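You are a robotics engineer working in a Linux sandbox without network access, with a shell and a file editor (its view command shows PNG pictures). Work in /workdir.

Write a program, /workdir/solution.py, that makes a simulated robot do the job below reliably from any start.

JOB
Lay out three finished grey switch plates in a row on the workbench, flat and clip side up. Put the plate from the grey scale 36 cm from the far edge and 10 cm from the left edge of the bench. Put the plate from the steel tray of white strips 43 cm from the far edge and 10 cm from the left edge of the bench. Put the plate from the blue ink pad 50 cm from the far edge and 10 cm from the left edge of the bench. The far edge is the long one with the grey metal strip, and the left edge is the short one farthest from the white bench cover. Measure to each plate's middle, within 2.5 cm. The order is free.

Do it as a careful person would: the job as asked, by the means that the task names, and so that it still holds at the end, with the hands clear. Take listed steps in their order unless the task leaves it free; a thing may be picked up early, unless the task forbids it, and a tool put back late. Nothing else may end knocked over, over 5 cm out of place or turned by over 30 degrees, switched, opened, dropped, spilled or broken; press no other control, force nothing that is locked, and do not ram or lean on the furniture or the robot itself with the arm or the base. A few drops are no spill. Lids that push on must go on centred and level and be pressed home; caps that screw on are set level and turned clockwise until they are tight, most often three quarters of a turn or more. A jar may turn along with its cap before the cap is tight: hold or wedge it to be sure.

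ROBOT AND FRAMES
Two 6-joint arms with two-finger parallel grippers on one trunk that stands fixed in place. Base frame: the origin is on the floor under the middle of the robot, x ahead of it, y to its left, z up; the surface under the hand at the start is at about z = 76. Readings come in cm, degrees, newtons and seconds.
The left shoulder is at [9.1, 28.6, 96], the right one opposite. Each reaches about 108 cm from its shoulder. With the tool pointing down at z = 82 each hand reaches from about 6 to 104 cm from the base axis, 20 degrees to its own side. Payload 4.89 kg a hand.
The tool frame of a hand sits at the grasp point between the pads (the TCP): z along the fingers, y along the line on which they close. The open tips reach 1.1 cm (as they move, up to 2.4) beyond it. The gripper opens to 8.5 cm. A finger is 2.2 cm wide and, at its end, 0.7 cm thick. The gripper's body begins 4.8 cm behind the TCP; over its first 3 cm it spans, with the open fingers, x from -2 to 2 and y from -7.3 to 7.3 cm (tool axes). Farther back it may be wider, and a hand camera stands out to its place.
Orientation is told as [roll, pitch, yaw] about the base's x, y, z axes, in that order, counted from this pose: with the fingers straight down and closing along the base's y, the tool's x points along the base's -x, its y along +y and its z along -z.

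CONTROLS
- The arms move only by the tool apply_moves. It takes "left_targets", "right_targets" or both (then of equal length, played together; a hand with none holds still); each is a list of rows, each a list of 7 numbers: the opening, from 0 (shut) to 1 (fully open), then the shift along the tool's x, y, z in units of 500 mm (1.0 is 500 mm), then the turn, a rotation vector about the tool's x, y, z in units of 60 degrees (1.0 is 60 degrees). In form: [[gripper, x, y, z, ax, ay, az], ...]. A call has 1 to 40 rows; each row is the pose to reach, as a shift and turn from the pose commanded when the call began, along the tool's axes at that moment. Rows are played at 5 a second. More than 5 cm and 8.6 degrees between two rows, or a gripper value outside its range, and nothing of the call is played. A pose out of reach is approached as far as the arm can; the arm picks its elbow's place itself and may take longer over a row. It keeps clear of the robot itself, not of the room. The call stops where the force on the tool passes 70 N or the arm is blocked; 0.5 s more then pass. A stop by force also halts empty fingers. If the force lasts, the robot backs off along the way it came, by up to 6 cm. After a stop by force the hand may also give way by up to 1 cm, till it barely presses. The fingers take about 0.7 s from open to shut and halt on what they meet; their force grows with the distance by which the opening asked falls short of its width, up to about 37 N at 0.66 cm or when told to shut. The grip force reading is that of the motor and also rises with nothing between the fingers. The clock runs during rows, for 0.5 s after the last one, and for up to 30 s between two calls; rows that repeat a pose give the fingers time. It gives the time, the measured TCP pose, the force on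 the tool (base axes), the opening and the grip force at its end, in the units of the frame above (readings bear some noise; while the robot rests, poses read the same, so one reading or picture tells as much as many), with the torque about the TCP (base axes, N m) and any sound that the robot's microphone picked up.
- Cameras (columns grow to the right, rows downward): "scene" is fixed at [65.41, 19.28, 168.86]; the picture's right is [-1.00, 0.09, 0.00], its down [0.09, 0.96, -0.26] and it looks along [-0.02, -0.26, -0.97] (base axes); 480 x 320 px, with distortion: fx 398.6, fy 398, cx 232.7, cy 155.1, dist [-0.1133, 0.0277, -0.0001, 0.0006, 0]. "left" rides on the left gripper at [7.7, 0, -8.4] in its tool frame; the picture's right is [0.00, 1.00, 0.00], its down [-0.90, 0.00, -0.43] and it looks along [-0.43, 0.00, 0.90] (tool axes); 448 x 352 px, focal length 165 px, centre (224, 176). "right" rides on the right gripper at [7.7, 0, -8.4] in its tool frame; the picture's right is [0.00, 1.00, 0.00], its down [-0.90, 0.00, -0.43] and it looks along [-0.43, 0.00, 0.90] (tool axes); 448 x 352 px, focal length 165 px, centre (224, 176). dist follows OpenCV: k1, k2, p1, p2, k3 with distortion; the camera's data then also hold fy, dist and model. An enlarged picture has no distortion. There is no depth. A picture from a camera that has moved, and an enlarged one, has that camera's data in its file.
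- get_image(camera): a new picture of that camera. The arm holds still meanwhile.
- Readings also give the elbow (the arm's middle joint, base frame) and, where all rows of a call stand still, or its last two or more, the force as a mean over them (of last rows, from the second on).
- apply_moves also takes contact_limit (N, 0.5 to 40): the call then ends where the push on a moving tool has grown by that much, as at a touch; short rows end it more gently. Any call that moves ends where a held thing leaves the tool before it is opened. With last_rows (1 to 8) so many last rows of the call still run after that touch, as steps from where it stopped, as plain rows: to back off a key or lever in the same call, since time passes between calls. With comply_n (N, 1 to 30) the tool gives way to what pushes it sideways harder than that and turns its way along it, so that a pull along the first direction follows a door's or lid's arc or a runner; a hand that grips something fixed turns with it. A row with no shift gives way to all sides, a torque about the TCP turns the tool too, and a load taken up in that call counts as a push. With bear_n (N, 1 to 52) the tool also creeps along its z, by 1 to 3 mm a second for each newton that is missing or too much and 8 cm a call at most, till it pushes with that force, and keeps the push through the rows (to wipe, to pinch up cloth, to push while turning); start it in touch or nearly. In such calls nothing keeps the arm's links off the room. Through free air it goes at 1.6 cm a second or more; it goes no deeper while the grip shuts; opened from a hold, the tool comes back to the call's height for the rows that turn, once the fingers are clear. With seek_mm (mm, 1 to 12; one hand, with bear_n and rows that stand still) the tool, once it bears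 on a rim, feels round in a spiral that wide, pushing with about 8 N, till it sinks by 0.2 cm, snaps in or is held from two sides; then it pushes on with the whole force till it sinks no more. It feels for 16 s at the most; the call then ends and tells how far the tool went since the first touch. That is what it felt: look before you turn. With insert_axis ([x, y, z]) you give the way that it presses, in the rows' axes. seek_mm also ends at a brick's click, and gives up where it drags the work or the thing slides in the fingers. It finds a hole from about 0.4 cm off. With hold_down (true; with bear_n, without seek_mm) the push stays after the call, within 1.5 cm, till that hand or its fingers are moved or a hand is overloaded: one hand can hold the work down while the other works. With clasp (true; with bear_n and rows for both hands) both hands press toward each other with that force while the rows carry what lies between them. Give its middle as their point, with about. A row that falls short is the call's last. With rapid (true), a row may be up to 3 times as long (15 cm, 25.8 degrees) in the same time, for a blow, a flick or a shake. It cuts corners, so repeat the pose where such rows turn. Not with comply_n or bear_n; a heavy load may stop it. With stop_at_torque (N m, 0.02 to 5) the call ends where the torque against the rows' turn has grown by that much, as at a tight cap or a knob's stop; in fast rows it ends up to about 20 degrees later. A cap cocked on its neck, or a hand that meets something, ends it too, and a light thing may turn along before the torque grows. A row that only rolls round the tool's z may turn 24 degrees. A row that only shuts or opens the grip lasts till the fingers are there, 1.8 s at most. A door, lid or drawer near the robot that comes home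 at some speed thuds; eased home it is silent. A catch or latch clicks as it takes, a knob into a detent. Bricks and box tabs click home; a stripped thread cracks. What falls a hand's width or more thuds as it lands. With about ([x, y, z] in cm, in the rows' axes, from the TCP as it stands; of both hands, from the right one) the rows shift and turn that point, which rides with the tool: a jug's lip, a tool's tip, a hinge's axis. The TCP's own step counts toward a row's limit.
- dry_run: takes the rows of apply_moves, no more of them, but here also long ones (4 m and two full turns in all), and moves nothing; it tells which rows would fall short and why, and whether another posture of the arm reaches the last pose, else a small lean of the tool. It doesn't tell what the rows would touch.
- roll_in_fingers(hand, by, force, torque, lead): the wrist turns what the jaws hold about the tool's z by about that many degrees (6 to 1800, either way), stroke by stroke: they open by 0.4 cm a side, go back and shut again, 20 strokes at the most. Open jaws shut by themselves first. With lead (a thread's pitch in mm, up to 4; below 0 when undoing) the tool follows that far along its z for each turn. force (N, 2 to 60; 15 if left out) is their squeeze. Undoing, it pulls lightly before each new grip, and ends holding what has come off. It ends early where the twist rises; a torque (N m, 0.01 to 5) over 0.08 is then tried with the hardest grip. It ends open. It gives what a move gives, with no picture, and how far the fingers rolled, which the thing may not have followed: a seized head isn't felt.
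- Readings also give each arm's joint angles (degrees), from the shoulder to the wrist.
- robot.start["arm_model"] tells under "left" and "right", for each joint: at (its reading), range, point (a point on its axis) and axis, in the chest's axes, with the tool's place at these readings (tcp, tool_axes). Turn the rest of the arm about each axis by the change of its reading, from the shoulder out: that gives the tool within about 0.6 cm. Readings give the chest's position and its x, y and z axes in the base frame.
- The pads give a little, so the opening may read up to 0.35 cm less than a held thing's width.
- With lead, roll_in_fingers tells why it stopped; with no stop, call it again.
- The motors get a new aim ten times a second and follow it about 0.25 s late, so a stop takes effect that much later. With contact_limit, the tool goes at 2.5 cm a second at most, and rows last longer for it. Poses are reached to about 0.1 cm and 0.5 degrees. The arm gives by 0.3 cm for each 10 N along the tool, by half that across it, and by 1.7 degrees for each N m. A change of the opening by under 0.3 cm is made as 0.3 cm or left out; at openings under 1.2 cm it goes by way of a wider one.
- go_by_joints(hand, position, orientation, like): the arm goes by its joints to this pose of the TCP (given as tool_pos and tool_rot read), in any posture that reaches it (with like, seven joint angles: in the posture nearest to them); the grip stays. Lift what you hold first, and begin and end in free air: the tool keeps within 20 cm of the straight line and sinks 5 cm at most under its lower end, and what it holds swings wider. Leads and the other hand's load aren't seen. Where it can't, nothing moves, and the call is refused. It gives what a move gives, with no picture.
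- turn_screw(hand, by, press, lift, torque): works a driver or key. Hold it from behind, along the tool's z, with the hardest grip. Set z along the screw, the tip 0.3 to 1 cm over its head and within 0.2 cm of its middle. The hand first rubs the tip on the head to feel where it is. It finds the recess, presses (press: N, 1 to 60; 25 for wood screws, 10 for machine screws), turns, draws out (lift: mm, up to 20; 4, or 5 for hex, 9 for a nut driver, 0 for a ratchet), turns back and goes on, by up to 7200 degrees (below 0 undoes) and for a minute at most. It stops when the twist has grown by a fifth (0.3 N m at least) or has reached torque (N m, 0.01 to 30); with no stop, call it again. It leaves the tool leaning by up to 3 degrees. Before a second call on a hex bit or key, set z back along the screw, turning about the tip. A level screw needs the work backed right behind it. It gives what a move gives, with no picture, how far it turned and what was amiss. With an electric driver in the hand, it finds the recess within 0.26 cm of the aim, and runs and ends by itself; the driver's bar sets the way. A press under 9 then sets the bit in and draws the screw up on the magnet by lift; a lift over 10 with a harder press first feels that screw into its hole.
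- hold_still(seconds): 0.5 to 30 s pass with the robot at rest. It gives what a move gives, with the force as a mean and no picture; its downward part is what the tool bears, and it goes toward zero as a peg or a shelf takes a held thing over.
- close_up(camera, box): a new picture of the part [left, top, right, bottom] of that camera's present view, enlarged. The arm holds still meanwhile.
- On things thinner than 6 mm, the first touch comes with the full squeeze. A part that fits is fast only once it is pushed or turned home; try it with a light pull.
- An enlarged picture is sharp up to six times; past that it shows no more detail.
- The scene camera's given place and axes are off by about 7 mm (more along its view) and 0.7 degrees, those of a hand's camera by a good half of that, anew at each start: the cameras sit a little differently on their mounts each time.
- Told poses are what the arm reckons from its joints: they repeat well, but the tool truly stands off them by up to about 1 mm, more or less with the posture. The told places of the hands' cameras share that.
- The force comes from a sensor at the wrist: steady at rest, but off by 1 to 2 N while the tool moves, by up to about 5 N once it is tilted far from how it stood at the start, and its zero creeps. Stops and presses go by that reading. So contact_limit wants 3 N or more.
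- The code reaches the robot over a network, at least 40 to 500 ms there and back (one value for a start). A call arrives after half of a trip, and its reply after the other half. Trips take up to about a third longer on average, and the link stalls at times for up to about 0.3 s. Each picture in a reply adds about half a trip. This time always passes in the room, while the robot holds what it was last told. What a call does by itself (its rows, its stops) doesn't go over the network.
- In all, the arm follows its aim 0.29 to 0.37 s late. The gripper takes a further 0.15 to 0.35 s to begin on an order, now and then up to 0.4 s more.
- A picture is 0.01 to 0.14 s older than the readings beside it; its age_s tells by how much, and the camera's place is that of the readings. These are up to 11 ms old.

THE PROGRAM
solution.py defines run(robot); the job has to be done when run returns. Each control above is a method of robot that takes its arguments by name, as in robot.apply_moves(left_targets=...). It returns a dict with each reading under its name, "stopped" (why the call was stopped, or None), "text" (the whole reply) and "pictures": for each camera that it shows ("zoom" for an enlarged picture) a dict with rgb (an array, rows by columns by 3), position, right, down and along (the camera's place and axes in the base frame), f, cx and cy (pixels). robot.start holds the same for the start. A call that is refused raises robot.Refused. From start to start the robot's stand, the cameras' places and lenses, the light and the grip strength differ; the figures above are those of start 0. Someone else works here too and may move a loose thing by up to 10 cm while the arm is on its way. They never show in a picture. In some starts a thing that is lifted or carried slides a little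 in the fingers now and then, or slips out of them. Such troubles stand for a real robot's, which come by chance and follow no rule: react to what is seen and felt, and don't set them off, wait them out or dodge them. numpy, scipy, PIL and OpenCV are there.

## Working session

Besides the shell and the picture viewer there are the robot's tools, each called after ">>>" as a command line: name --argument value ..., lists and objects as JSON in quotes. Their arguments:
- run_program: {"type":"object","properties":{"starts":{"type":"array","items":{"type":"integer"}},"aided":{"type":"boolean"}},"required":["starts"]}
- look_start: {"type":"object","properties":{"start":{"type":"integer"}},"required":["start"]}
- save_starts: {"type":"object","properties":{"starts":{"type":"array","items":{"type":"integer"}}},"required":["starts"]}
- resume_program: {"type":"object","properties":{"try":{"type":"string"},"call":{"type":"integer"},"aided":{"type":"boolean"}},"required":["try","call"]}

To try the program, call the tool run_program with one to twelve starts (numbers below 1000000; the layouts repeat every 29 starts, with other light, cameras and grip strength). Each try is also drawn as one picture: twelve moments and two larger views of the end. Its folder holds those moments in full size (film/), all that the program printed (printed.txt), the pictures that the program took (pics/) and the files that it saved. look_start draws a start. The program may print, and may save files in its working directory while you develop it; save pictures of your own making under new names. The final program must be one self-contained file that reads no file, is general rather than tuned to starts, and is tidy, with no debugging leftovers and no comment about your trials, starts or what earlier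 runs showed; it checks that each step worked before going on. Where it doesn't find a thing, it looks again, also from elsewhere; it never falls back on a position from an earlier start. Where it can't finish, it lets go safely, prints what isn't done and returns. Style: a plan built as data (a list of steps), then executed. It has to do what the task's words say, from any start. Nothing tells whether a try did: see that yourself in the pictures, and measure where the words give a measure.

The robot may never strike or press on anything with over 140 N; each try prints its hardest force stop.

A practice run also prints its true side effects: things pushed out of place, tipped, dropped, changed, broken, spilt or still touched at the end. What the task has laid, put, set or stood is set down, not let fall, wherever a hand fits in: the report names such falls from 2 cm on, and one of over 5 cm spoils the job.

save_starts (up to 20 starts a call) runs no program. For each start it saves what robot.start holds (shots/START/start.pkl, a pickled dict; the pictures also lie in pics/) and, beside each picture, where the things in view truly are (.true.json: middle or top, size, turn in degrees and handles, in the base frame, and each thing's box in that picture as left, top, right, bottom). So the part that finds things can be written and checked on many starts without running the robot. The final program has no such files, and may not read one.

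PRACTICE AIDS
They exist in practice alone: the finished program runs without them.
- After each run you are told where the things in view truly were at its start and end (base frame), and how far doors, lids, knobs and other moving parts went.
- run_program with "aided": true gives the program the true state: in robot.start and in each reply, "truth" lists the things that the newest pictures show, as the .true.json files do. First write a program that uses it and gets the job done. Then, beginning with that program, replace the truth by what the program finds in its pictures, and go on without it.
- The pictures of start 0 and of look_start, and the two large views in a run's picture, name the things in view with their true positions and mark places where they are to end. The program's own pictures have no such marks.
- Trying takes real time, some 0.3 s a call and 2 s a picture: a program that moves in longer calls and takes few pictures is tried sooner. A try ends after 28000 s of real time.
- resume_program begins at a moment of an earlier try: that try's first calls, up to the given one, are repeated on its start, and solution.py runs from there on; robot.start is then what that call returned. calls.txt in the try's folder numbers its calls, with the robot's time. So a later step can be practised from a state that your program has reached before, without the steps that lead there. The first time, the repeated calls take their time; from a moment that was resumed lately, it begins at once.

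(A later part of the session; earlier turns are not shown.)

>>> run_program --starts '[0,1,2,3,4,6]'

```text
start 0: the program ran to its end; ended at 675 s after 736 calls; force stops 0; side effects: done tipped; done tipped; picture: runs/011_start0/film.png
truly, at the start (base frame, cm): assembled switch plate middle [91.2, 10.0, 78.0], turned 90.0 degrees; workbench top [80.0, -73.0, 76.0], turned 90.0 degrees; assembled switch plate middle [69.6, -3.0, 77.6], turned 90.0 degrees; assembled switch plate middle [41.0, 5.0, 77.8], turned 90.0 degrees; white plastic strip middle [48.8, 2.8, 77.0], turned 180.0 degrees; ink pad middle [66.0, -3.0, 76.8], turned 90.0 degrees; white plastic strip middle [46.4, 2.5, 77.0], turned 180.0 degrees; fitted contact clip middle [69.6, -2.4, 77.7], turned 90.0 degrees; white plastic strip middle [44.0, 2.8, 77.0], turned 180.0 degrees; white plastic strip middle [41.6, 2.5, 77.0], turned 180.0 degrees; white plastic strip middle [39.2, 2.8, 77.0], turned 180.0 degrees; fitted contact clip middle [41.0, 5.6, 77.9], turned 90.0 degrees; steel tray middle [41.0, 5.0, 77.2], turned 180.0 degrees; white plastic strip middle [36.8, 2.5, 77.0], turned 180.0 degrees; white plastic strip middle [34.4, 2.8, 77.0], turned 180.0 degrees; metal scoop middle [40.0, -45.0, 78.1], turned 90.0 degrees
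truly, at the end (base frame, cm): assembled switch plate middle [73.7, 14.8, 76.2], turned 90.0 degrees; assembled switch plate middle [66.0, 3.4, 76.2], turned 1.0 degrees; assembled switch plate middle [50.4, 9.0, 77.2], turned 90.0 degrees; fitted contact clip middle [50.3, 9.6, 77.2], turned 90.0 degrees; white plastic strip middle [48.8, 2.8, 77.0], turned 180.0 degrees; white plastic strip middle [46.4, 2.5, 77.0], turned 180.0 degrees; white plastic strip middle [44.0, 2.8, 77.0], turned 180.0 degrees; steel tray middle [41.0, 5.0, 77.2], turned 180.0 degrees; white plastic strip middle [41.6, 2.5, 77.0], turned 180.0 degrees; white plastic strip middle [39.2, 2.8, 77.0], turned 180.0 degrees; white plastic strip middle [36.8, 2.5, 77.0], turned 180.0 degrees; white plastic strip middle [34.4, 2.8, 77.0], turned 180.0 degrees; ink pad middle [66.0, -3.0, 76.8], turned 90.0 degrees; metal scoop middle [40.0, -45.0, 78.1], turned 90.0 degrees; hand brush middle [37.5, -70.4, 79.9], turned 90.0 degrees; steel clip dish middle [63.0, -67.5, 76.5], turned 94.0 degrees
truly, parts that move: digital scale tare button slides from 0 (shut) to 2 (open) mm: -0 at the start, -0 to -0 on the way, -0 at the end; pliers handle turns from 0 (shut) to 17 (open) degrees: 0 at the start, 0 to 0 on the way, 0 at the end
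DROP scale [-9.   2.5  0. ]
Trying again with the plate from the scale: forced
DROP tray [8.7 3.7 0. ]
Trying again with the plate from the tray: forced
Trying again with the plate from the tray: the fingers missed the plate
Trying again with the plate from the tray: the fingers missed the plate
Trying again with the plate from the tray: the fingers missed the plate
Trying again with the plate from the tray: the fingers missed the plate
Trying again with the plate from the tray: the fingers missed the plate
Trying again with the plate from the tray: the fingers missed the plate
Trying again with the plate from the tray: the fingers missed the plate
Trying again with the plate from the tray: the fingers missed the plate
Trying again with the plate from the tray: the fingers missed the plate
Trying again with the plate from the tray: the fingers missed the plate
Trying again with the plate from the tray: the fingers missed the plate
Not done: lay the plate from the tray (it would not come to lie in its place)
DROP ink pad [-2.5  6.1  0. ]
Trying again with the plate from the ink pad: forced
Not done: lay the plate from the ink pad (the plate is nowhere to be seen)
Trying again with the plate from the tray: the fingers missed the plate
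Trying again with the plate from the tray: the fingers missed the plate
Trying again with the plate from the tray: the fingers missed the plate
Trying again with the plate from the tray: the fingers missed the plate
Trying again with the plate from the tray: the fingers missed the plate
Trying again with the plate from the tray: the fingers missed the plate
Trying again with the plate from the tray: the fingers missed the plate
Trying again with the plate from the tray: the fingers missed the plate
Trying again with the plate from the tray: the fingers missed the plate
Trying again with the plate from the tray: the fingers missed the plate
Trying again with the plate from the tray: the fingers missed the plate
Trying again with the plate from the tray: the fingers missed the plate
Not done: check the row (it would not come to lie in its place)
cal [0.03, 0.13, -0.62] goals ([73.83, 14.78, 76.0],[66.83, 14.73, 76.0],[59.83, 14.69, 76.0]) 90.375

start 1: the program ran to its end; ended at 535 s after 757 calls; force stops 0; side effects: done tipped; picture: runs/011_start1/film.png
truly, at the start (base frame, cm): assembled switch plate middle [86.2, 5.0, 78.0], turned 90.0 degrees; assembled switch plate middle [64.6, -8.0, 77.6], turned 90.0 degrees; assembled switch plate middle [36.0, 0.0, 77.8], turned 90.0 degrees; ink pad middle [61.0, -8.0, 76.8], turned 90.0 degrees; white plastic strip middle [43.8, -2.2, 77.0], turned 180.0 degrees; white plastic strip middle [41.4, -2.5, 77.0], turned 180.0 degrees; white plastic strip middle [39.0, -2.2, 77.0], turned 180.0 degrees; white plastic strip middle [36.6, -2.5, 77.0], turned 180.0 degrees; fitted contact clip middle [36.0, 0.6, 77.9], turned 90.0 degrees; white plastic strip middle [34.2, -2.2, 77.0], turned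 180.0 degrees; steel tray middle [36.0, 0.0, 77.2], turned 180.0 degrees; white plastic strip middle [31.8, -2.5, 77.0], turned 180.0 degrees; white plastic strip middle [29.4, -2.2, 77.0], turned 180.0 degrees; red plastic bag middle [82.9, -32.2, 77.4]; digital scale middle [88.0, 5.0, 76.9], turned 90.0 degrees
truly, at the end (base frame, cm): assembled switch plate middle [68.9, 9.9, 76.2], turned 90.0 degrees; assembled switch plate middle [55.1, 9.8, 76.2], turned 90.0 degrees; assembled switch plate middle [45.4, 3.5, 77.2], turned 89.0 degrees; fitted contact clip middle [45.3, 4.1, 77.2], turned 89.0 degrees; white plastic strip middle [43.8, -2.5, 77.0], turned 180.0 degrees; white plastic strip middle [41.4, -2.7, 77.0], turned 180.0 degrees; white plastic strip middle [39.0, -2.4, 77.0], turned 180.0 degrees; steel tray middle [36.1, -0.2, 77.2], turned 180.0 degrees; white plastic strip middle [36.6, -2.7, 77.0], turned 180.0 degrees; white plastic strip middle [34.2, -2.4, 77.0], turned 180.0 degrees; white plastic strip middle [31.8, -2.7, 77.0], turned 180.0 degrees; white plastic strip middle [29.4, -2.4, 77.0], turned 180.0 degrees; ink pad middle [61.0, -8.0, 76.8], turned 90.0 degrees; metal scoop middle [35.0, -50.0, 78.1], turned 90.0 degrees; hand brush middle [32.5, -75.4, 79.9], turned 90.0 degrees; steel clip dish middle [58.0, -72.5, 76.5], turned 94.0 degrees
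truly, parts that move: digital scale tare button slides from 0 (shut) to 2 (open) mm: -0 at the start, -0 to -0 on the way, -0 at the end
DROP scale [-9.1  2.5  0. ]
Trying again with the plate from the scale: forced
DROP tray [8.8 3.7 0. ]
Trying again with the plate from the tray: forced
Trying again with the plate from the tray: the fingers missed the plate
Trying again with the plate from the tray: the fingers missed the plate
Trying again with the plate from the tray: the fingers missed the plate
Trying again with the plate from the tray: something is under the fingers
Trying again with the plate from the tray: something is under the fingers
Trying again with the plate from the tray: the fingers missed the plate
Trying again with the plate from the tray: something is under the fingers
Trying again with the plate from the tray: the fingers missed the plate
Trying again with the plate from the tray: the fingers missed the plate
Trying again with the plate from the tray: something is under the fingers
Trying again with the plate from the tray: something is under the fingers
Not done: lay the plate from the tray (it would not come to lie in its place)
DROP ink pad [-2.5  6.1  0. ]
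Trying again with the plate from the ink pad: forced
Trying again with the plate from the tray: the fingers missed the plate
Trying again with the plate from the tray: something is under the fingers
Trying again with the plate from the tray: the fingers missed the plate
Trying again with the plate from the tray: something is under the fingers
Trying again with the plate from the tray: the fingers missed the plate
Trying again with the plate from the tray: the fingers missed the plate
Trying again with the plate from the tray: something is under the fingers
Trying again with the plate from the tray: the fingers missed the plate
Trying again with the plate from the tray: the fingers missed the plate
Trying again with the plate from the tray: the fingers missed the plate
Trying again with the plate from the tray: something is under the fingers
Trying again with the plate from the tray: the fingers missed the plate
Not done: check the row (it would not come to lie in its place)
cal [0.13, -0.13, 0.31] goals ([68.88, 9.89, 76.0],[61.88, 9.85, 76.0],[54.88, 9.8, 76.0]) 90.375

start 2: the program ran to its end; ended at 162 s after 177 calls; force stops 0; side effects: none; picture: runs/011_start2/film.png
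truly, at the start (base frame, cm): assembled switch plate middle [91.2, 5.0, 78.0], turned 90.0 degrees; workbench top [80.0, -78.0, 76.0], turned 90.0 degrees; assembled switch plate middle [69.6, -8.0, 77.6], turned 90.0 degrees; assembled switch plate middle [41.0, 0.0, 77.8], turned 90.0 degrees; white plastic strip middle [48.8, -2.2, 77.0], turned 180.0 degrees; white plastic strip middle [46.4, -2.5, 77.0], turned 180.0 degrees; white plastic strip middle [44.0, -2.2, 77.0], turned 180.0 degrees; fitted contact clip middle [69.6, -7.4, 77.7], turned 90.0 degrees; ink pad middle [66.0, -8.0, 76.8], turned 90.0 degrees; white plastic strip middle [41.6, -2.5, 77.0], turned 180.0 degrees; fitted contact clip middle [41.0, 0.6, 77.9], turned 90.0 degrees; white plastic strip middle [39.2, -2.2, 77.0], turned 180.0 degrees; steel tray middle [41.0, 0.0, 77.2], turned 180.0 degrees; white plastic strip middle [36.8, -2.5, 77.0], turned 180.0 degrees; white plastic strip middle [34.4, -2.2, 77.0], turned 180.0 degrees; digital scale middle [93.0, 5.0, 76.9], turned 90.0 degrees
truly, at the end (base frame, cm): assembled switch plate middle [73.9, 9.9, 76.2], turned 90.0 degrees; workbench top [80.0, -78.0, 76.0], turned 90.0 degrees; assembled switch plate middle [59.9, 9.9, 76.2], turned 90.0 degrees; assembled switch plate middle [66.9, 9.9, 76.2], turned 89.0 degrees; fitted contact clip middle [66.9, 10.5, 76.3], turned 89.0 degrees; fitted contact clip middle [60.0, 10.5, 76.3], turned 90.0 degrees; metal scoop middle [40.0, -50.0, 78.1], turned 90.0 degrees; ink pad middle [66.1, -8.1, 76.8], turned 90.0 degrees; digital scale middle [93.0, 5.0, 76.9], turned 90.0 degrees; hand brush middle [37.5, -75.4, 79.9], turned 90.0 degrees; white plastic strip middle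 [48.8, -2.2, 77.0], turned -180.0 degrees; white plastic strip middle [46.4, -2.5, 77.0], turned -180.0 degrees; digital scale tare button middle [101.6, 10.5, 77.9], slid to -0.0 (shut 0.0, open 0.2); white plastic strip middle [44.0, -2.2, 77.0], turned -180.0 degrees; white plastic strip middle [41.6, -2.5, 77.0], turned 180.0 degrees; steel tray middle [41.0, 0.0, 77.2], turned -180.0 degrees
truly, parts that move: digital scale tare button slides from 0 (shut) to 2 (open) mm: -0 at the start, -0 to -0 on the way, -0 at the end
DROP scale [-8.9  2.5  0. ]
Trying again with the plate from the scale: forced
DROP tray [8.9 3.7 0. ]
Trying again with the plate from the tray: forced
DROP ink pad [-2.5  5.5  0. ]
Trying again with the plate from the ink pad: forced
cal [0.45, 0.13, -0.94] goals ([73.93, 9.92, 76.0],[66.93, 9.91, 76.0],[59.93, 9.89, 76.0]) 90.125

start 3: the program ran to its end; ended at 451 s after 388 calls; force stops 0; side effects: none; picture: runs/011_start3/film.png
truly, at the start (base frame, cm): assembled switch plate middle [91.2, 10.0, 78.0], turned 90.0 degrees; assembled switch plate middle [69.6, -3.0, 77.6], turned 90.0 degrees; assembled switch plate middle [41.0, 5.0, 77.8], turned 90.0 degrees; white plastic strip middle [48.8, 2.8, 77.0], turned 180.0 degrees; ink pad middle [66.0, -3.0, 76.8], turned 90.0 degrees; white plastic strip middle [46.4, 2.5, 77.0], turned 180.0 degrees; fitted contact clip middle [69.6, -2.4, 77.7], turned 90.0 degrees; white plastic strip middle [44.0, 2.8, 77.0], turned 180.0 degrees; white plastic strip middle [41.6, 2.5, 77.0], turned 180.0 degrees; white plastic strip middle [39.2, 2.8, 77.0], turned 180.0 degrees; fitted contact clip middle [41.0, 5.6, 77.9], turned 90.0 degrees; steel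 tray middle [41.0, 5.0, 77.2], turned 180.0 degrees; white plastic strip middle [36.8, 2.5, 77.0], turned 180.0 degrees; white plastic strip middle [34.4, 2.8, 77.0], turned 180.0 degrees; metal scoop middle [40.0, -45.0, 78.1], turned 90.0 degrees; red plastic bag middle [87.9, -27.2, 77.4]
truly, at the end (base frame, cm): assembled switch plate middle [73.8, 14.9, 76.2], turned 90.0 degrees; assembled switch plate middle [59.9, 15.0, 76.2], turned 89.0 degrees; assembled switch plate middle [67.0, 14.9, 76.2], turned 90.0 degrees; fitted contact clip middle [73.8, 15.5, 76.3], turned 90.0 degrees; fitted contact clip middle [67.0, 15.5, 76.3], turned 90.0 degrees; fitted contact clip middle [59.9, 15.6, 76.3], turned 89.0 degrees; metal scoop middle [40.0, -45.0, 78.1], turned 90.0 degrees; ink pad middle [66.0, -2.7, 76.8], turned 90.0 degrees; hand brush middle [37.5, -70.4, 79.9], turned 90.0 degrees; digital scale middle [93.0, 10.0, 76.9], turned 90.0 degrees; white plastic strip middle [48.8, 2.8, 77.0], turned -180.0 degrees; white plastic strip middle [46.4, 2.5, 77.0], turned -180.0 degrees; digital scale tare button middle [101.6, 15.5, 77.9], slid to -0.0 (shut 0.0, open 0.2); white plastic strip middle [44.0, 2.8, 77.0], turned -180.0 degrees; steel clip dish middle [63.0, -67.5, 76.5], turned 94.0 degrees; white plastic strip middle [41.6, 2.5, 77.0], turned -180.0 degrees
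truly, parts that move: digital scale tare button slides from 0 (shut) to 2 (open) mm: -0 at the start, -0 to -0 on the way, -0 at the end; pliers handle turns from 0 (shut) to 17 (open) degrees: 0 at the start, 0 to 0 on the way, 0 at the end
DROP scale [-8.5  2.5  0. ]
Trying again with the plate from the scale: forced
DROP tray [10.2  3.7  0. ]
Trying again with the plate from the tray: forced
Trying again with the plate from the tray: something is under the fingers
DROP ink pad [-2.5  5.9  0. ]
Trying again with the plate from the ink pad: forced
Trying again with the plate from the ink pad: the fingers missed the plate
Trying again with the plate from the ink pad: the fingers missed the plate
Trying again with the plate from the ink pad: the fingers missed the plate
Trying again with the plate from the ink pad: the fingers missed the plate
Trying again with the plate from the ink pad: the fingers missed the plate
cal [0.39, -0.03, -0.32] goals ([73.87, 14.8, 76.0],[66.87, 14.85, 76.0],[59.87, 14.89, 76.0]) 89.625

start 4: the program ran to its end; ended at 294 s after 434 calls; force stops 0; side effects: none; picture: runs/011_start4/film.png
truly, at the start (base frame, cm): assembled switch plate middle [86.2, 5.0, 78.0], turned 90.0 degrees; workbench top [75.0, -78.0, 76.0], turned 90.0 degrees; assembled switch plate middle [64.6, -8.0, 77.6], turned 90.0 degrees; assembled switch plate middle [36.0, 0.0, 77.8], turned 90.0 degrees; ink pad middle [61.0, -8.0, 76.8], turned 90.0 degrees; white plastic strip middle [43.8, -2.2, 77.0], turned 180.0 degrees; white plastic strip middle [41.4, -2.5, 77.0], turned 180.0 degrees; white plastic strip middle [39.0, -2.2, 77.0], turned 180.0 degrees; white plastic strip middle [36.6, -2.5, 77.0], turned 180.0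 degrees; fitted contact clip middle [36.0, 0.6, 77.9], turned 90.0 degrees; white plastic strip middle [34.2, -2.2, 77.0], turned 180.0 degrees; steel tray middle [36.0, 0.0, 77.2], turned 180.0 degrees; white plastic strip middle [31.8, -2.5, 77.0], turned 180.0 degrees; white plastic strip middle [29.4, -2.2, 77.0], turned 180.0 degrees; red plastic bag middle [82.9, -32.2, 77.4]
truly, at the end (base frame, cm): assembled switch plate middle [69.2, 9.9, 76.2], turned 90.0 degrees; workbench top [75.0, -78.0, 76.0], turned 90.0 degrees; assembled switch plate middle [55.1, 9.9, 76.2], turned 90.0 degrees; assembled switch plate middle [47.1, 5.1, 76.2], turned 89.0 degrees; white plastic strip middle [43.8, -2.2, 77.0], turned -180.0 degrees; metal scoop middle [35.0, -50.0, 78.1], turned 90.0 degrees; white plastic strip middle [41.4, -2.5, 77.0], turned -180.0 degrees; ink pad middle [61.0, -8.0, 76.8], turned 90.0 degrees; white plastic strip middle [39.0, -2.2, 77.0], turned -180.0 degrees; white plastic strip middle [36.6, -2.5, 77.0], turned -180.0 degrees; white plastic strip middle [34.2, -2.2, 77.0], turned 180.0 degrees; fitted contact clip middle [47.1, 5.7, 76.3], turned 89.0 degrees; steel tray middle [36.0, 0.0, 77.2], turned -180.0 degrees; white plastic strip middle [31.8, -2.5, 77.0], turned -180.0 degrees; hand brush middle [32.5, -75.4, 79.9], turned 90.0 degrees; white plastic strip middle [29.4, -2.2, 77.0], turned -180.0 degrees
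truly, parts that move: digital scale tare button slides from 0 (shut) to 2 (open) mm: -0 at the start, -0 to -0 on the way, -0 at the end
DROP scale [-8.7  2.5  0. ]
Trying again with the plate from the scale: forced
DROP tray [10.3  3.7  0. ]
Trying again with the plate from the tray: forced
Not done: lay the plate from the tray (the plate is nowhere to be seen)
DROP ink pad [-2.5  4.9  0. ]
Trying again with the plate from the ink pad: forced
Trying again with the plate from the ink pad: stopped in row 6 (left hand): the held thing left the tool; the commanded pose is now the measured one
Not done: check the row (the plate is nowhere to be seen)
cal [0.1, -0.3, 0.57] goals ([69.05, 9.94, 76.0],[62.05, 9.97, 76.0],[55.05, 10.0, 76.0]) 89.75

start 6: the program ran to its end; ended at 828 s after 716 calls; force stops 0; side effects: none; picture: runs/011_start6/film.png
truly, at the start (base frame, cm): assembled switch plate middle [91.2, 10.0, 78.0], turned 90.0 degrees; workbench top [80.0, -73.0, 76.0], turned 90.0 degrees; assembled switch plate middle [69.6, -3.0, 77.6], turned 90.0 degrees; assembled switch plate middle [41.0, 5.0, 77.8], turned 90.0 degrees; ink pad middle [66.0, -3.0, 76.8], turned 90.0 degrees; white plastic strip middle [48.8, 2.8, 77.0], turned -180.0 degrees; white plastic strip middle [46.4, 2.5, 77.0], turned -180.0 degrees; white plastic strip middle [44.0, 2.8, 77.0], turned -180.0 degrees; red plastic bag middle [87.9, -27.1, 77.4]; white plastic strip middle [41.6, 2.5, 77.0], turned -180.0 degrees; white plastic strip middle [39.2, 2.8, 77.0], turned -180.0 degrees; fitted contact clip middle [41.0, 5.6, 77.9], turned 90.0 degrees; steel tray middle [41.0, 5.0, 77.2], turned -180.0 degrees; white plastic strip middle [36.8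, 2.5, 77.0], turned -180.0 degrees; white plastic strip middle [34.4, 2.8, 77.0], turned -180.0 degrees; metal scoop middle [40.0, -45.0, 78.1], turned 90.0 degrees
truly, at the end (base frame, cm): assembled switch plate middle [74.1, 14.8, 76.2], turned 90.0 degrees; workbench top [80.0, -73.0, 76.0], turned 90.0 degrees; assembled switch plate middle [67.0, 5.2, 76.2], turned 90.0 degrees; assembled switch plate middle [67.1, 14.9, 76.2], turned 90.0 degrees; fitted contact clip middle [67.0, 5.9, 76.3], turned 90.0 degrees; ink pad middle [65.8, -2.2, 76.8], turned 91.0 degrees; fitted contact clip middle [67.1, 15.5, 76.3], turned 90.0 degrees; fitted contact clip middle [74.1, 15.4, 76.3], turned 90.0 degrees; white plastic strip middle [48.8, 2.8, 77.0], turned -180.0 degrees; white plastic strip middle [46.4, 2.5, 77.0], turned -180.0 degrees; white plastic strip middle [44.0, 2.8, 77.0], turned -180.0 degrees; white plastic strip middle [41.6, 2.5, 77.0], turned -180.0 degrees; steel tray middle [41.0, 5.0, 77.2], turned -180.0 degrees; white plastic strip middle [39.2, 2.8, 77.0], turned -180.0 degrees; metal scoop middle [40.0, -45.0, 78.1], turned 90.0 degrees; hand brush middle [37.5, -70.4, 79.9], turned 90.0 degrees
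truly, parts that move: digital scale tare button slides from 0 (shut) to 2 (open) mm: -0 at the start, -0 to -0 on the way, -0 at the end
DROP scale [-8.4  2.5  0. ]
Trying again with the plate from the scale: forced
DROP tray [10.1  3.7  0. ]
Trying again with the plate from the tray: forced
DROP ink pad [-2.5  6.2  0. ]
Trying again with the plate from the ink pad: forced
Trying again with the plate from the ink pad: the fingers missed the plate
Trying again with the plate from the ink pad: the fingers missed the plate
Trying again with the plate from the ink pad: the fingers missed the plate
Trying again with the plate from the ink pad: the fingers missed the plate
Trying again with the plate from the ink pad: the fingers missed the plate
Trying again with the plate from the ink pad: the fingers missed the plate
Trying again with the plate from the ink pad: the fingers missed the plate
Trying again with the plate from the ink pad: the fingers missed the plate
Trying again with the plate from the ink pad: the fingers missed the plate
Trying again with the plate from the ink pad: the fingers missed the plate
Trying again with the plate from the ink pad: the fingers missed the plate
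Not done: lay the plate from the ink pad (it would not come to lie in its place)
Trying again with the plate from the ink pad: the fingers missed the plate
Trying again with the plate from the ink pad: the fingers missed the plate
Trying again with the plate from the ink pad: the fingers missed the plate
Trying again with the plate from the ink pad: the fingers missed the plate
Trying again with the plate from the ink pad: the fingers missed the plate
Trying again with the plate from the ink pad: the fingers missed the plate
Trying again with the plate from the ink pad: the fingers missed the plate
Trying again with the plate from the ink pad: the fingers missed the plate
Trying again with the plate from the ink pad: the fingers missed the plate
Trying again with the plate from the ink pad: the fingers missed the plate
Trying again with the plate from the ink pad: the fingers missed the plate
Trying again with the plate from the ink pad: the fingers missed the plate
Not done: check the row (it would not come to lie in its place)
cal [0.17, 0.39, -0.26] goals ([74.06, 14.8, 76.0],[67.06, 14.84, 76.0],[60.06, 14.89, 76.0]) 89.625
```

```bash
cd /workdir && for s in 6 3; do echo == $s; awk '/DROP|forced/{} /transfer\(ink/{f=1} f' runs/011_start$s/notes.txt | grep "locate\|feel_down\|set_gap(2.8\|set_gap(0.8" | cut -c1-140 | head -15; done; echo == 0 tray;  awk '/transfer\(tray/{f=1} f' runs/011_start0/notes.txt | grep "locate\|feel_down\|set_gap(2.8\|set_gap(0.8" | cut -c1-140 | head -12; echo == 0 ink; awk '/transfer\(ink/{f=1} f' runs/011_start0/notes.txt | grep "examine" | cut -c1-170 | head -8;  echo == 4 tray; awk '/transfer\(tray/{f=1} f' runs/011_start4/notes.txt | grep "examine" | grep -v "None @" | cut -c1-170 | head -8
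```

```text
== 6
238.5 locate(ink pad) -> P([66.89, 3.84, 78.18],101,clip) @[66.88, 3.92, 84.45] [-0.4, -0.1, 9.8] o=5.47 F=[-0.8, 0.4, 0.3] 
245.4 feel_down(77.68) -> 77.35 @[66.91, 3.83, 79.39] [0.3, 0.2, 11.4] o=5.47 F=[-0.3, -0.3, 1.0] stopped in row 17 (left hand): the force o
248.4 set_gap(2.80) -> None @[66.92, 3.79, 79.81] [-0.4, -0.1, 11.4] o=2.81 F=[0.3, -0.5, 1.9] 
274.8 locate(ink pad) -> P([65.69, 4.43, 79.03],93,clip) @[65.9, 4.51, 84.75] [-0.4, 0.1, 3.2] o=5.53 F=[-0.3, 0.3, 0.2] 
284.2 feel_down(78.53) -> 77.57 @[65.7, 4.44, 79.91] [-0.1, 0.1, -86.5] o=3.52 F=[-0.4, 0.0, 0.2] 
287.2 set_gap(0.80) -> None @[65.67, 4.45, 80.11] [0.2, 0.0, -86.9] o=0.83 F=[-0.5, 0.1, 0.6] 
330.4 locate(ink pad) -> P([65.76, 4.41, 78.98],93,clip) @[65.96, 4.26, 84.83] [0.0, 0.1, 3.5] o=5.53 F=[-0.1, 0.0, 0.4] 
337.7 feel_down(78.48) -> 77.53 @[66.39, 4.44, 79.57] [-0.2, -0.4, 3.0] o=5.53 F=[0.2, 0.5, 1.4] 
340.8 set_gap(2.80) -> None @[66.54, 4.49, 79.96] [0.2, 0.0, 3.4] o=2.84 F=[-1.2, -0.1, 2.3] 
352.7 locate(ink pad) -> P([65.63, 4.84, 79.3],90,clip) @[65.82, 4.91, 84.97] [0.3, 0.2, 0.3] o=5.56 F=[-0.8, -0.3, -0.1] 
360.3 feel_down(78.80) -> 77.78 @[64.95, 4.83, 79.82] [0.1, -0.2, -0.2] o=5.53 F=[-1.0, 0.3, 0.4] 
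363.4 set_gap(2.80) -> None @[64.93, 4.83, 80.11] [-0.1, 0.2, 0.2] o=2.84 F=[-0.6, -0.3, -0.3] 
375.1 locate(ink pad) -> P([65.62, 4.87, 79.38],90,clip) @[65.8, 4.92, 85.1] [-0.1, 0.3, 0.2] o=5.56 F=[0.0, -0.2, -0.3] 
382.7 feel_down(78.88) -> 77.90 @[65.61, 4.88, 79.93] [-0.3, -0.2, -0.3] o=5.56 F=[-0.2, -0.2, 0.3] 
385.6 set_gap(2.80) -> None @[65.64, 4.87, 80.26] [0.3, 0.1, 0.2] o=2.84 F=[-0.2, -0.1, 0.1] 
== 3
273.5 locate(ink pad) -> P([65.3, 3.99, 78.95],90,clip) @[65.45, 4.02, 84.76] [0.0, 0.1, 0.4] o=5.47 F=[0.2, -0.5, -0.4] 
280.8 feel_down(78.45) -> 77.53 @[65.24, 4.01, 79.57] [-0.1, 0.1, -0.1] o=5.53 F=[0.6, 0.1, 0.8] stopped in row 19 (left hand): the force on
283.9 set_gap(2.80) -> None @[65.27, 3.94, 79.96] [0.0, 0.1, -0.1] o=2.81 F=[0.1, -0.3, -0.2] 
309.9 locate(ink pad) -> P([65.33, 3.98, 78.95],90,clip) @[65.41, 3.94, 84.72] [0.2, 0.2, 0.2] o=5.53 F=[0.1, -0.1, -0.5] 
319.2 feel_down(78.45) -> 77.50 @[65.43, 4.03, 79.84] [0.1, 0.1, -90.0] o=3.53 F=[0.4, -0.9, 0.9] 
322.1 set_gap(0.80) -> None @[65.32, 3.99, 80.05] [0.1, 0.1, -90.0] o=0.79 F=[0.2, -0.9, 0.0] 
350.1 locate(ink pad) -> P([65.27, 4.0, 78.97],90,clip) @[65.45, 4.07, 84.65] [-0.2, 0.0, -0.1] o=5.53 F=[0.0, -0.6, 0.4] 
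357.7 feel_down(78.47) -> 77.53 @[66.04, 4.04, 79.56] [-0.3, 0.0, -0.1] o=5.53 F=[0.1, 0.3, 1.3] 
360.6 set_gap(2.80) -> None @[65.95, 3.95, 79.93] [0.3, -0.1, 0.4] o=2.84 F=[0.1, -1.0, 2.1] 
374.8 locate(ink pad) -> P([65.07, 4.37, 79.37],90,clip) @[65.23, 4.44, 85.17] [0.0, 0.1, -0.1] o=5.53 F=[0.0, -0.2, 0.0] 
382.2 feel_down(78.87) -> 77.92 @[64.31, 4.3, 79.95] [0.0, 0.2, -0.1] o=5.53 F=[0.1, 0.0, 0.1] 
385.1 set_gap(2.80) -> None @[64.41, 4.36, 80.26] [0.3, -0.2, 0.4] o=2.84 F=[-0.1, -0.1, -0.1] 
399.0 locate(ink pad) -> P([65.06, 4.35, 79.37],90,clip) @[65.16, 4.39, 85.29] [0.0, 0.0, -0.1] o=5.53 F=[0.0, 0.0, -0.2] 
406.4 feel_down(78.87) -> 77.84 @[65.08, 4.35, 79.87] [-0.3, -0.1, 0.3] o=5.53 F=[0.1, -0.1, 0.1] 
409.2 set_gap(2.80) -> None @[65.03, 4.29, 80.27] [0.0, 0.0, -0.1] o=2.84 F=[0.0, -0.3, -0.4] 
== 0 tray
116.9 locate(tray) -> P([50.45, 9.03, 78.18],90,edge) @[50.45, 8.97, 84.81] [0.4, -0.1, -0.2] o=5.49 F=[-0.7, 0.0, -0.6] 
124.0 feel_down(76.48) -> 78.04 @[50.0, 8.93, 80.29] [-0.1, -14.9, -0.2] o=5.49 F=[-0.7, -0.2, 1.3] stopped in row 3 (left hand): the force 
126.7 set_gap(2.80) -> None @[50.0, 9.05, 80.7] [-0.1, -14.9, 0.3] o=2.79 F=[-1.1, -0.2, 0.7] 
136.5 locate(tray) -> P([50.48, 9.04, 78.11],90,edge) @[50.39, 8.88, 84.64] [0.0, 0.1, -0.2] o=5.49 F=[0.0, -0.5, 0.0] 
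143.2 feel_down(76.41) -> 78.35 @[50.53, 9.04, 80.39] [0.0, 0.1, 0.3] o=5.49 F=[0.1, -0.8, 0.8] stopped in row 2 (left hand): the force on t
146.0 set_gap(2.80) -> None @[50.5, 9.04, 80.78] [0.0, 0.1, -0.2] o=2.79 F=[-0.3, -0.8, 1.0] 
156.1 locate(tray) -> P([50.5, 9.04, 78.12],90,edge) @[50.47, 8.88, 84.71] [0.0, 0.0, 1.3] o=5.52 F=[-0.6, -0.6, 1.0] 
162.8 feel_down(76.42) -> 78.38 @[51.14, 9.01, 80.41] [0.0, 0.0, 0.3] o=5.52 F=[0.1, -1.0, 1.0] stopped in row 2 (left hand): the force on t
165.6 set_gap(2.80) -> None @[51.22, 9.12, 80.81] [0.0, 0.0, -0.2] o=2.79 F=[-0.8, -0.9, 0.2] 
175.1 locate(tray) -> P([50.49, 9.04, 78.13],90,edge) @[50.39, 8.92, 84.69] [0.1, -0.2, 0.3] o=5.52 F=[-0.8, 0.0, 0.2] 
181.8 feel_down(76.43) -> 78.38 @[49.85, 9.05, 80.42] [0.1, 0.3, -0.1] o=5.52 F=[0.3, -0.7, 0.6] stopped in row 2 (left hand): the force on 
184.4 set_gap(2.80) -> None @[49.75, 9.09, 80.79] [0.0, -0.2, -0.1] o=2.79 F=[-0.7, -1.3, 0.5] 
== 0 ink
343.4 examine(left,P([73.38, 14.11, 77.3],90,clip)) -> P([73.8, 14.7, 76.2],90,clip) @[72.11, 3.14, 99.29] [-0.2, -0.2, 0.1] o=5.49 F=[0.1, -1.2, 0.0] 
343.4 examine(left,P([65.98, 3.11, 77.3],0,clip)) -> P([66.09, 3.16, 76.96],180,back) @[72.11, 3.14, 99.29] [-0.2, -0.2, 0.1] o=5.49 F=[0.1, -1.2, 0.0] 
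348.3 examine(left,P([66.29, 3.56, 76.96],0,clip)) -> None @[66.11, 3.23, 82.93] [-0.3, 0.1, -89.9] o=5.49 F=[-0.3, -1.0, 0.0] 
348.3 examine(left,P([70.69, 2.76, 76.96],15,clip)) -> None @[66.11, 3.23, 82.93] [-0.3, 0.1, -89.9] o=5.49 F=[-0.3, -1.0, 0.0] 
353.1 examine(left,P([65.98, 3.11, 77.3],0,clip)) -> P([66.08, 3.11, 76.5],0,back) @[64.11, 3.08, 99.34] [0.0, -0.1, -0.1] o=5.49 F=[0.0, -1.9, -0.2] 
353.1 examine(left,P([73.18, 14.31, 77.3],90,clip)) -> P([73.8, 14.74, 76.15],90,clip) @[64.11, 3.08, 99.34] [0.0, -0.1, -0.1] o=5.49 F=[0.0, -1.9, -0.2] 
358.0 examine(left,P([66.28, 3.31, 76.5],0,clip)) -> None @[66.09, 3.14, 82.52] [-0.1, 0.2, -90.1] o=5.49 F=[-0.8, -0.9, 0.5] 
362.4 examine(left,P([73.78, 14.11, 77.3],90,clip)) -> P([73.83, 14.67, 76.17],91,clip) @[80.14, 3.18, 99.33] [0.1, -0.1, 0.0] o=5.49 F=[-0.4, -0.9, -0.2] 
== 4 tray
101.5 examine(left,P([46.99, 5.03, 77.3],90,clip)) -> P([47.47, 5.14, 76.68],90,edge) @[51.09, 3.53, 99.24] [0.1, 0.0, 0.1] o=5.48 F=[0.3, 0.5, 0.2] 
108.4 examine(left,P([46.79, 4.83, 77.3],60,clip)) -> P([48.4, 5.27, 75.34],89,edge) @[43.1, 3.62, 99.25] [0.1, 0.0, 0.1] o=5.48 F=[0.0, 0.3, 0.3] 
115.1 examine(left,P([46.99, 4.83, 77.3],90,clip)) -> P([47.1, 5.13, 76.66],90,clip) @[59.18, 3.66, 99.3] [-0.2, -0.1, -0.2] o=5.48 F=[-0.6, 0.2, -0.4] 
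131.3 examine(scene,P([63.8, -8.4, 78.0],90,clip)) -> P([64.0, -8.22, 78.0],89,clip) @[55.0, 45.03, 105.03] [0.0, 0.2, 0.2] o=5.48 F=[-0.5, -0.1, 0.0] 
136.3 examine(left,P([47.0, 5.4, 78.0],90,clip)) -> P([47.73, 5.0, 75.54],90,edge) @[49.89, 10.03, 100.03] [0.0, -0.2, -0.3] o=5.48 F=[-0.3, 1.3, 1.2] 
144.0 examine(left,P([69.0, 10.0, 78.0],90,clip)) -> P([69.16, 9.99, 76.75],90,clip) @[73.03, 10.16, 99.91] [0.0, 0.2, 0.2] o=5.48 F=[-1.2, 1.0, 0.3] 
155.5 examine(left,P([64.6, -8.0, 78.0],90,clip)) -> P([64.65, -7.95, 77.84],90,clip) @[73.07, -11.91, 100.01] [0.0, -0.1, 0.0] o=5.48 F=[0.6, 0.4, 0.7] 
158.8 examine(left,P([47.0, 4.2, 78.0],90,clip)) -> P([47.68, 6.15, 75.72],90,edge) @[49.95, -12.0, 100.05] [0.1, 0.2, 0.1] o=5.48 F=[0.1, -0.1, 0.5] 
```

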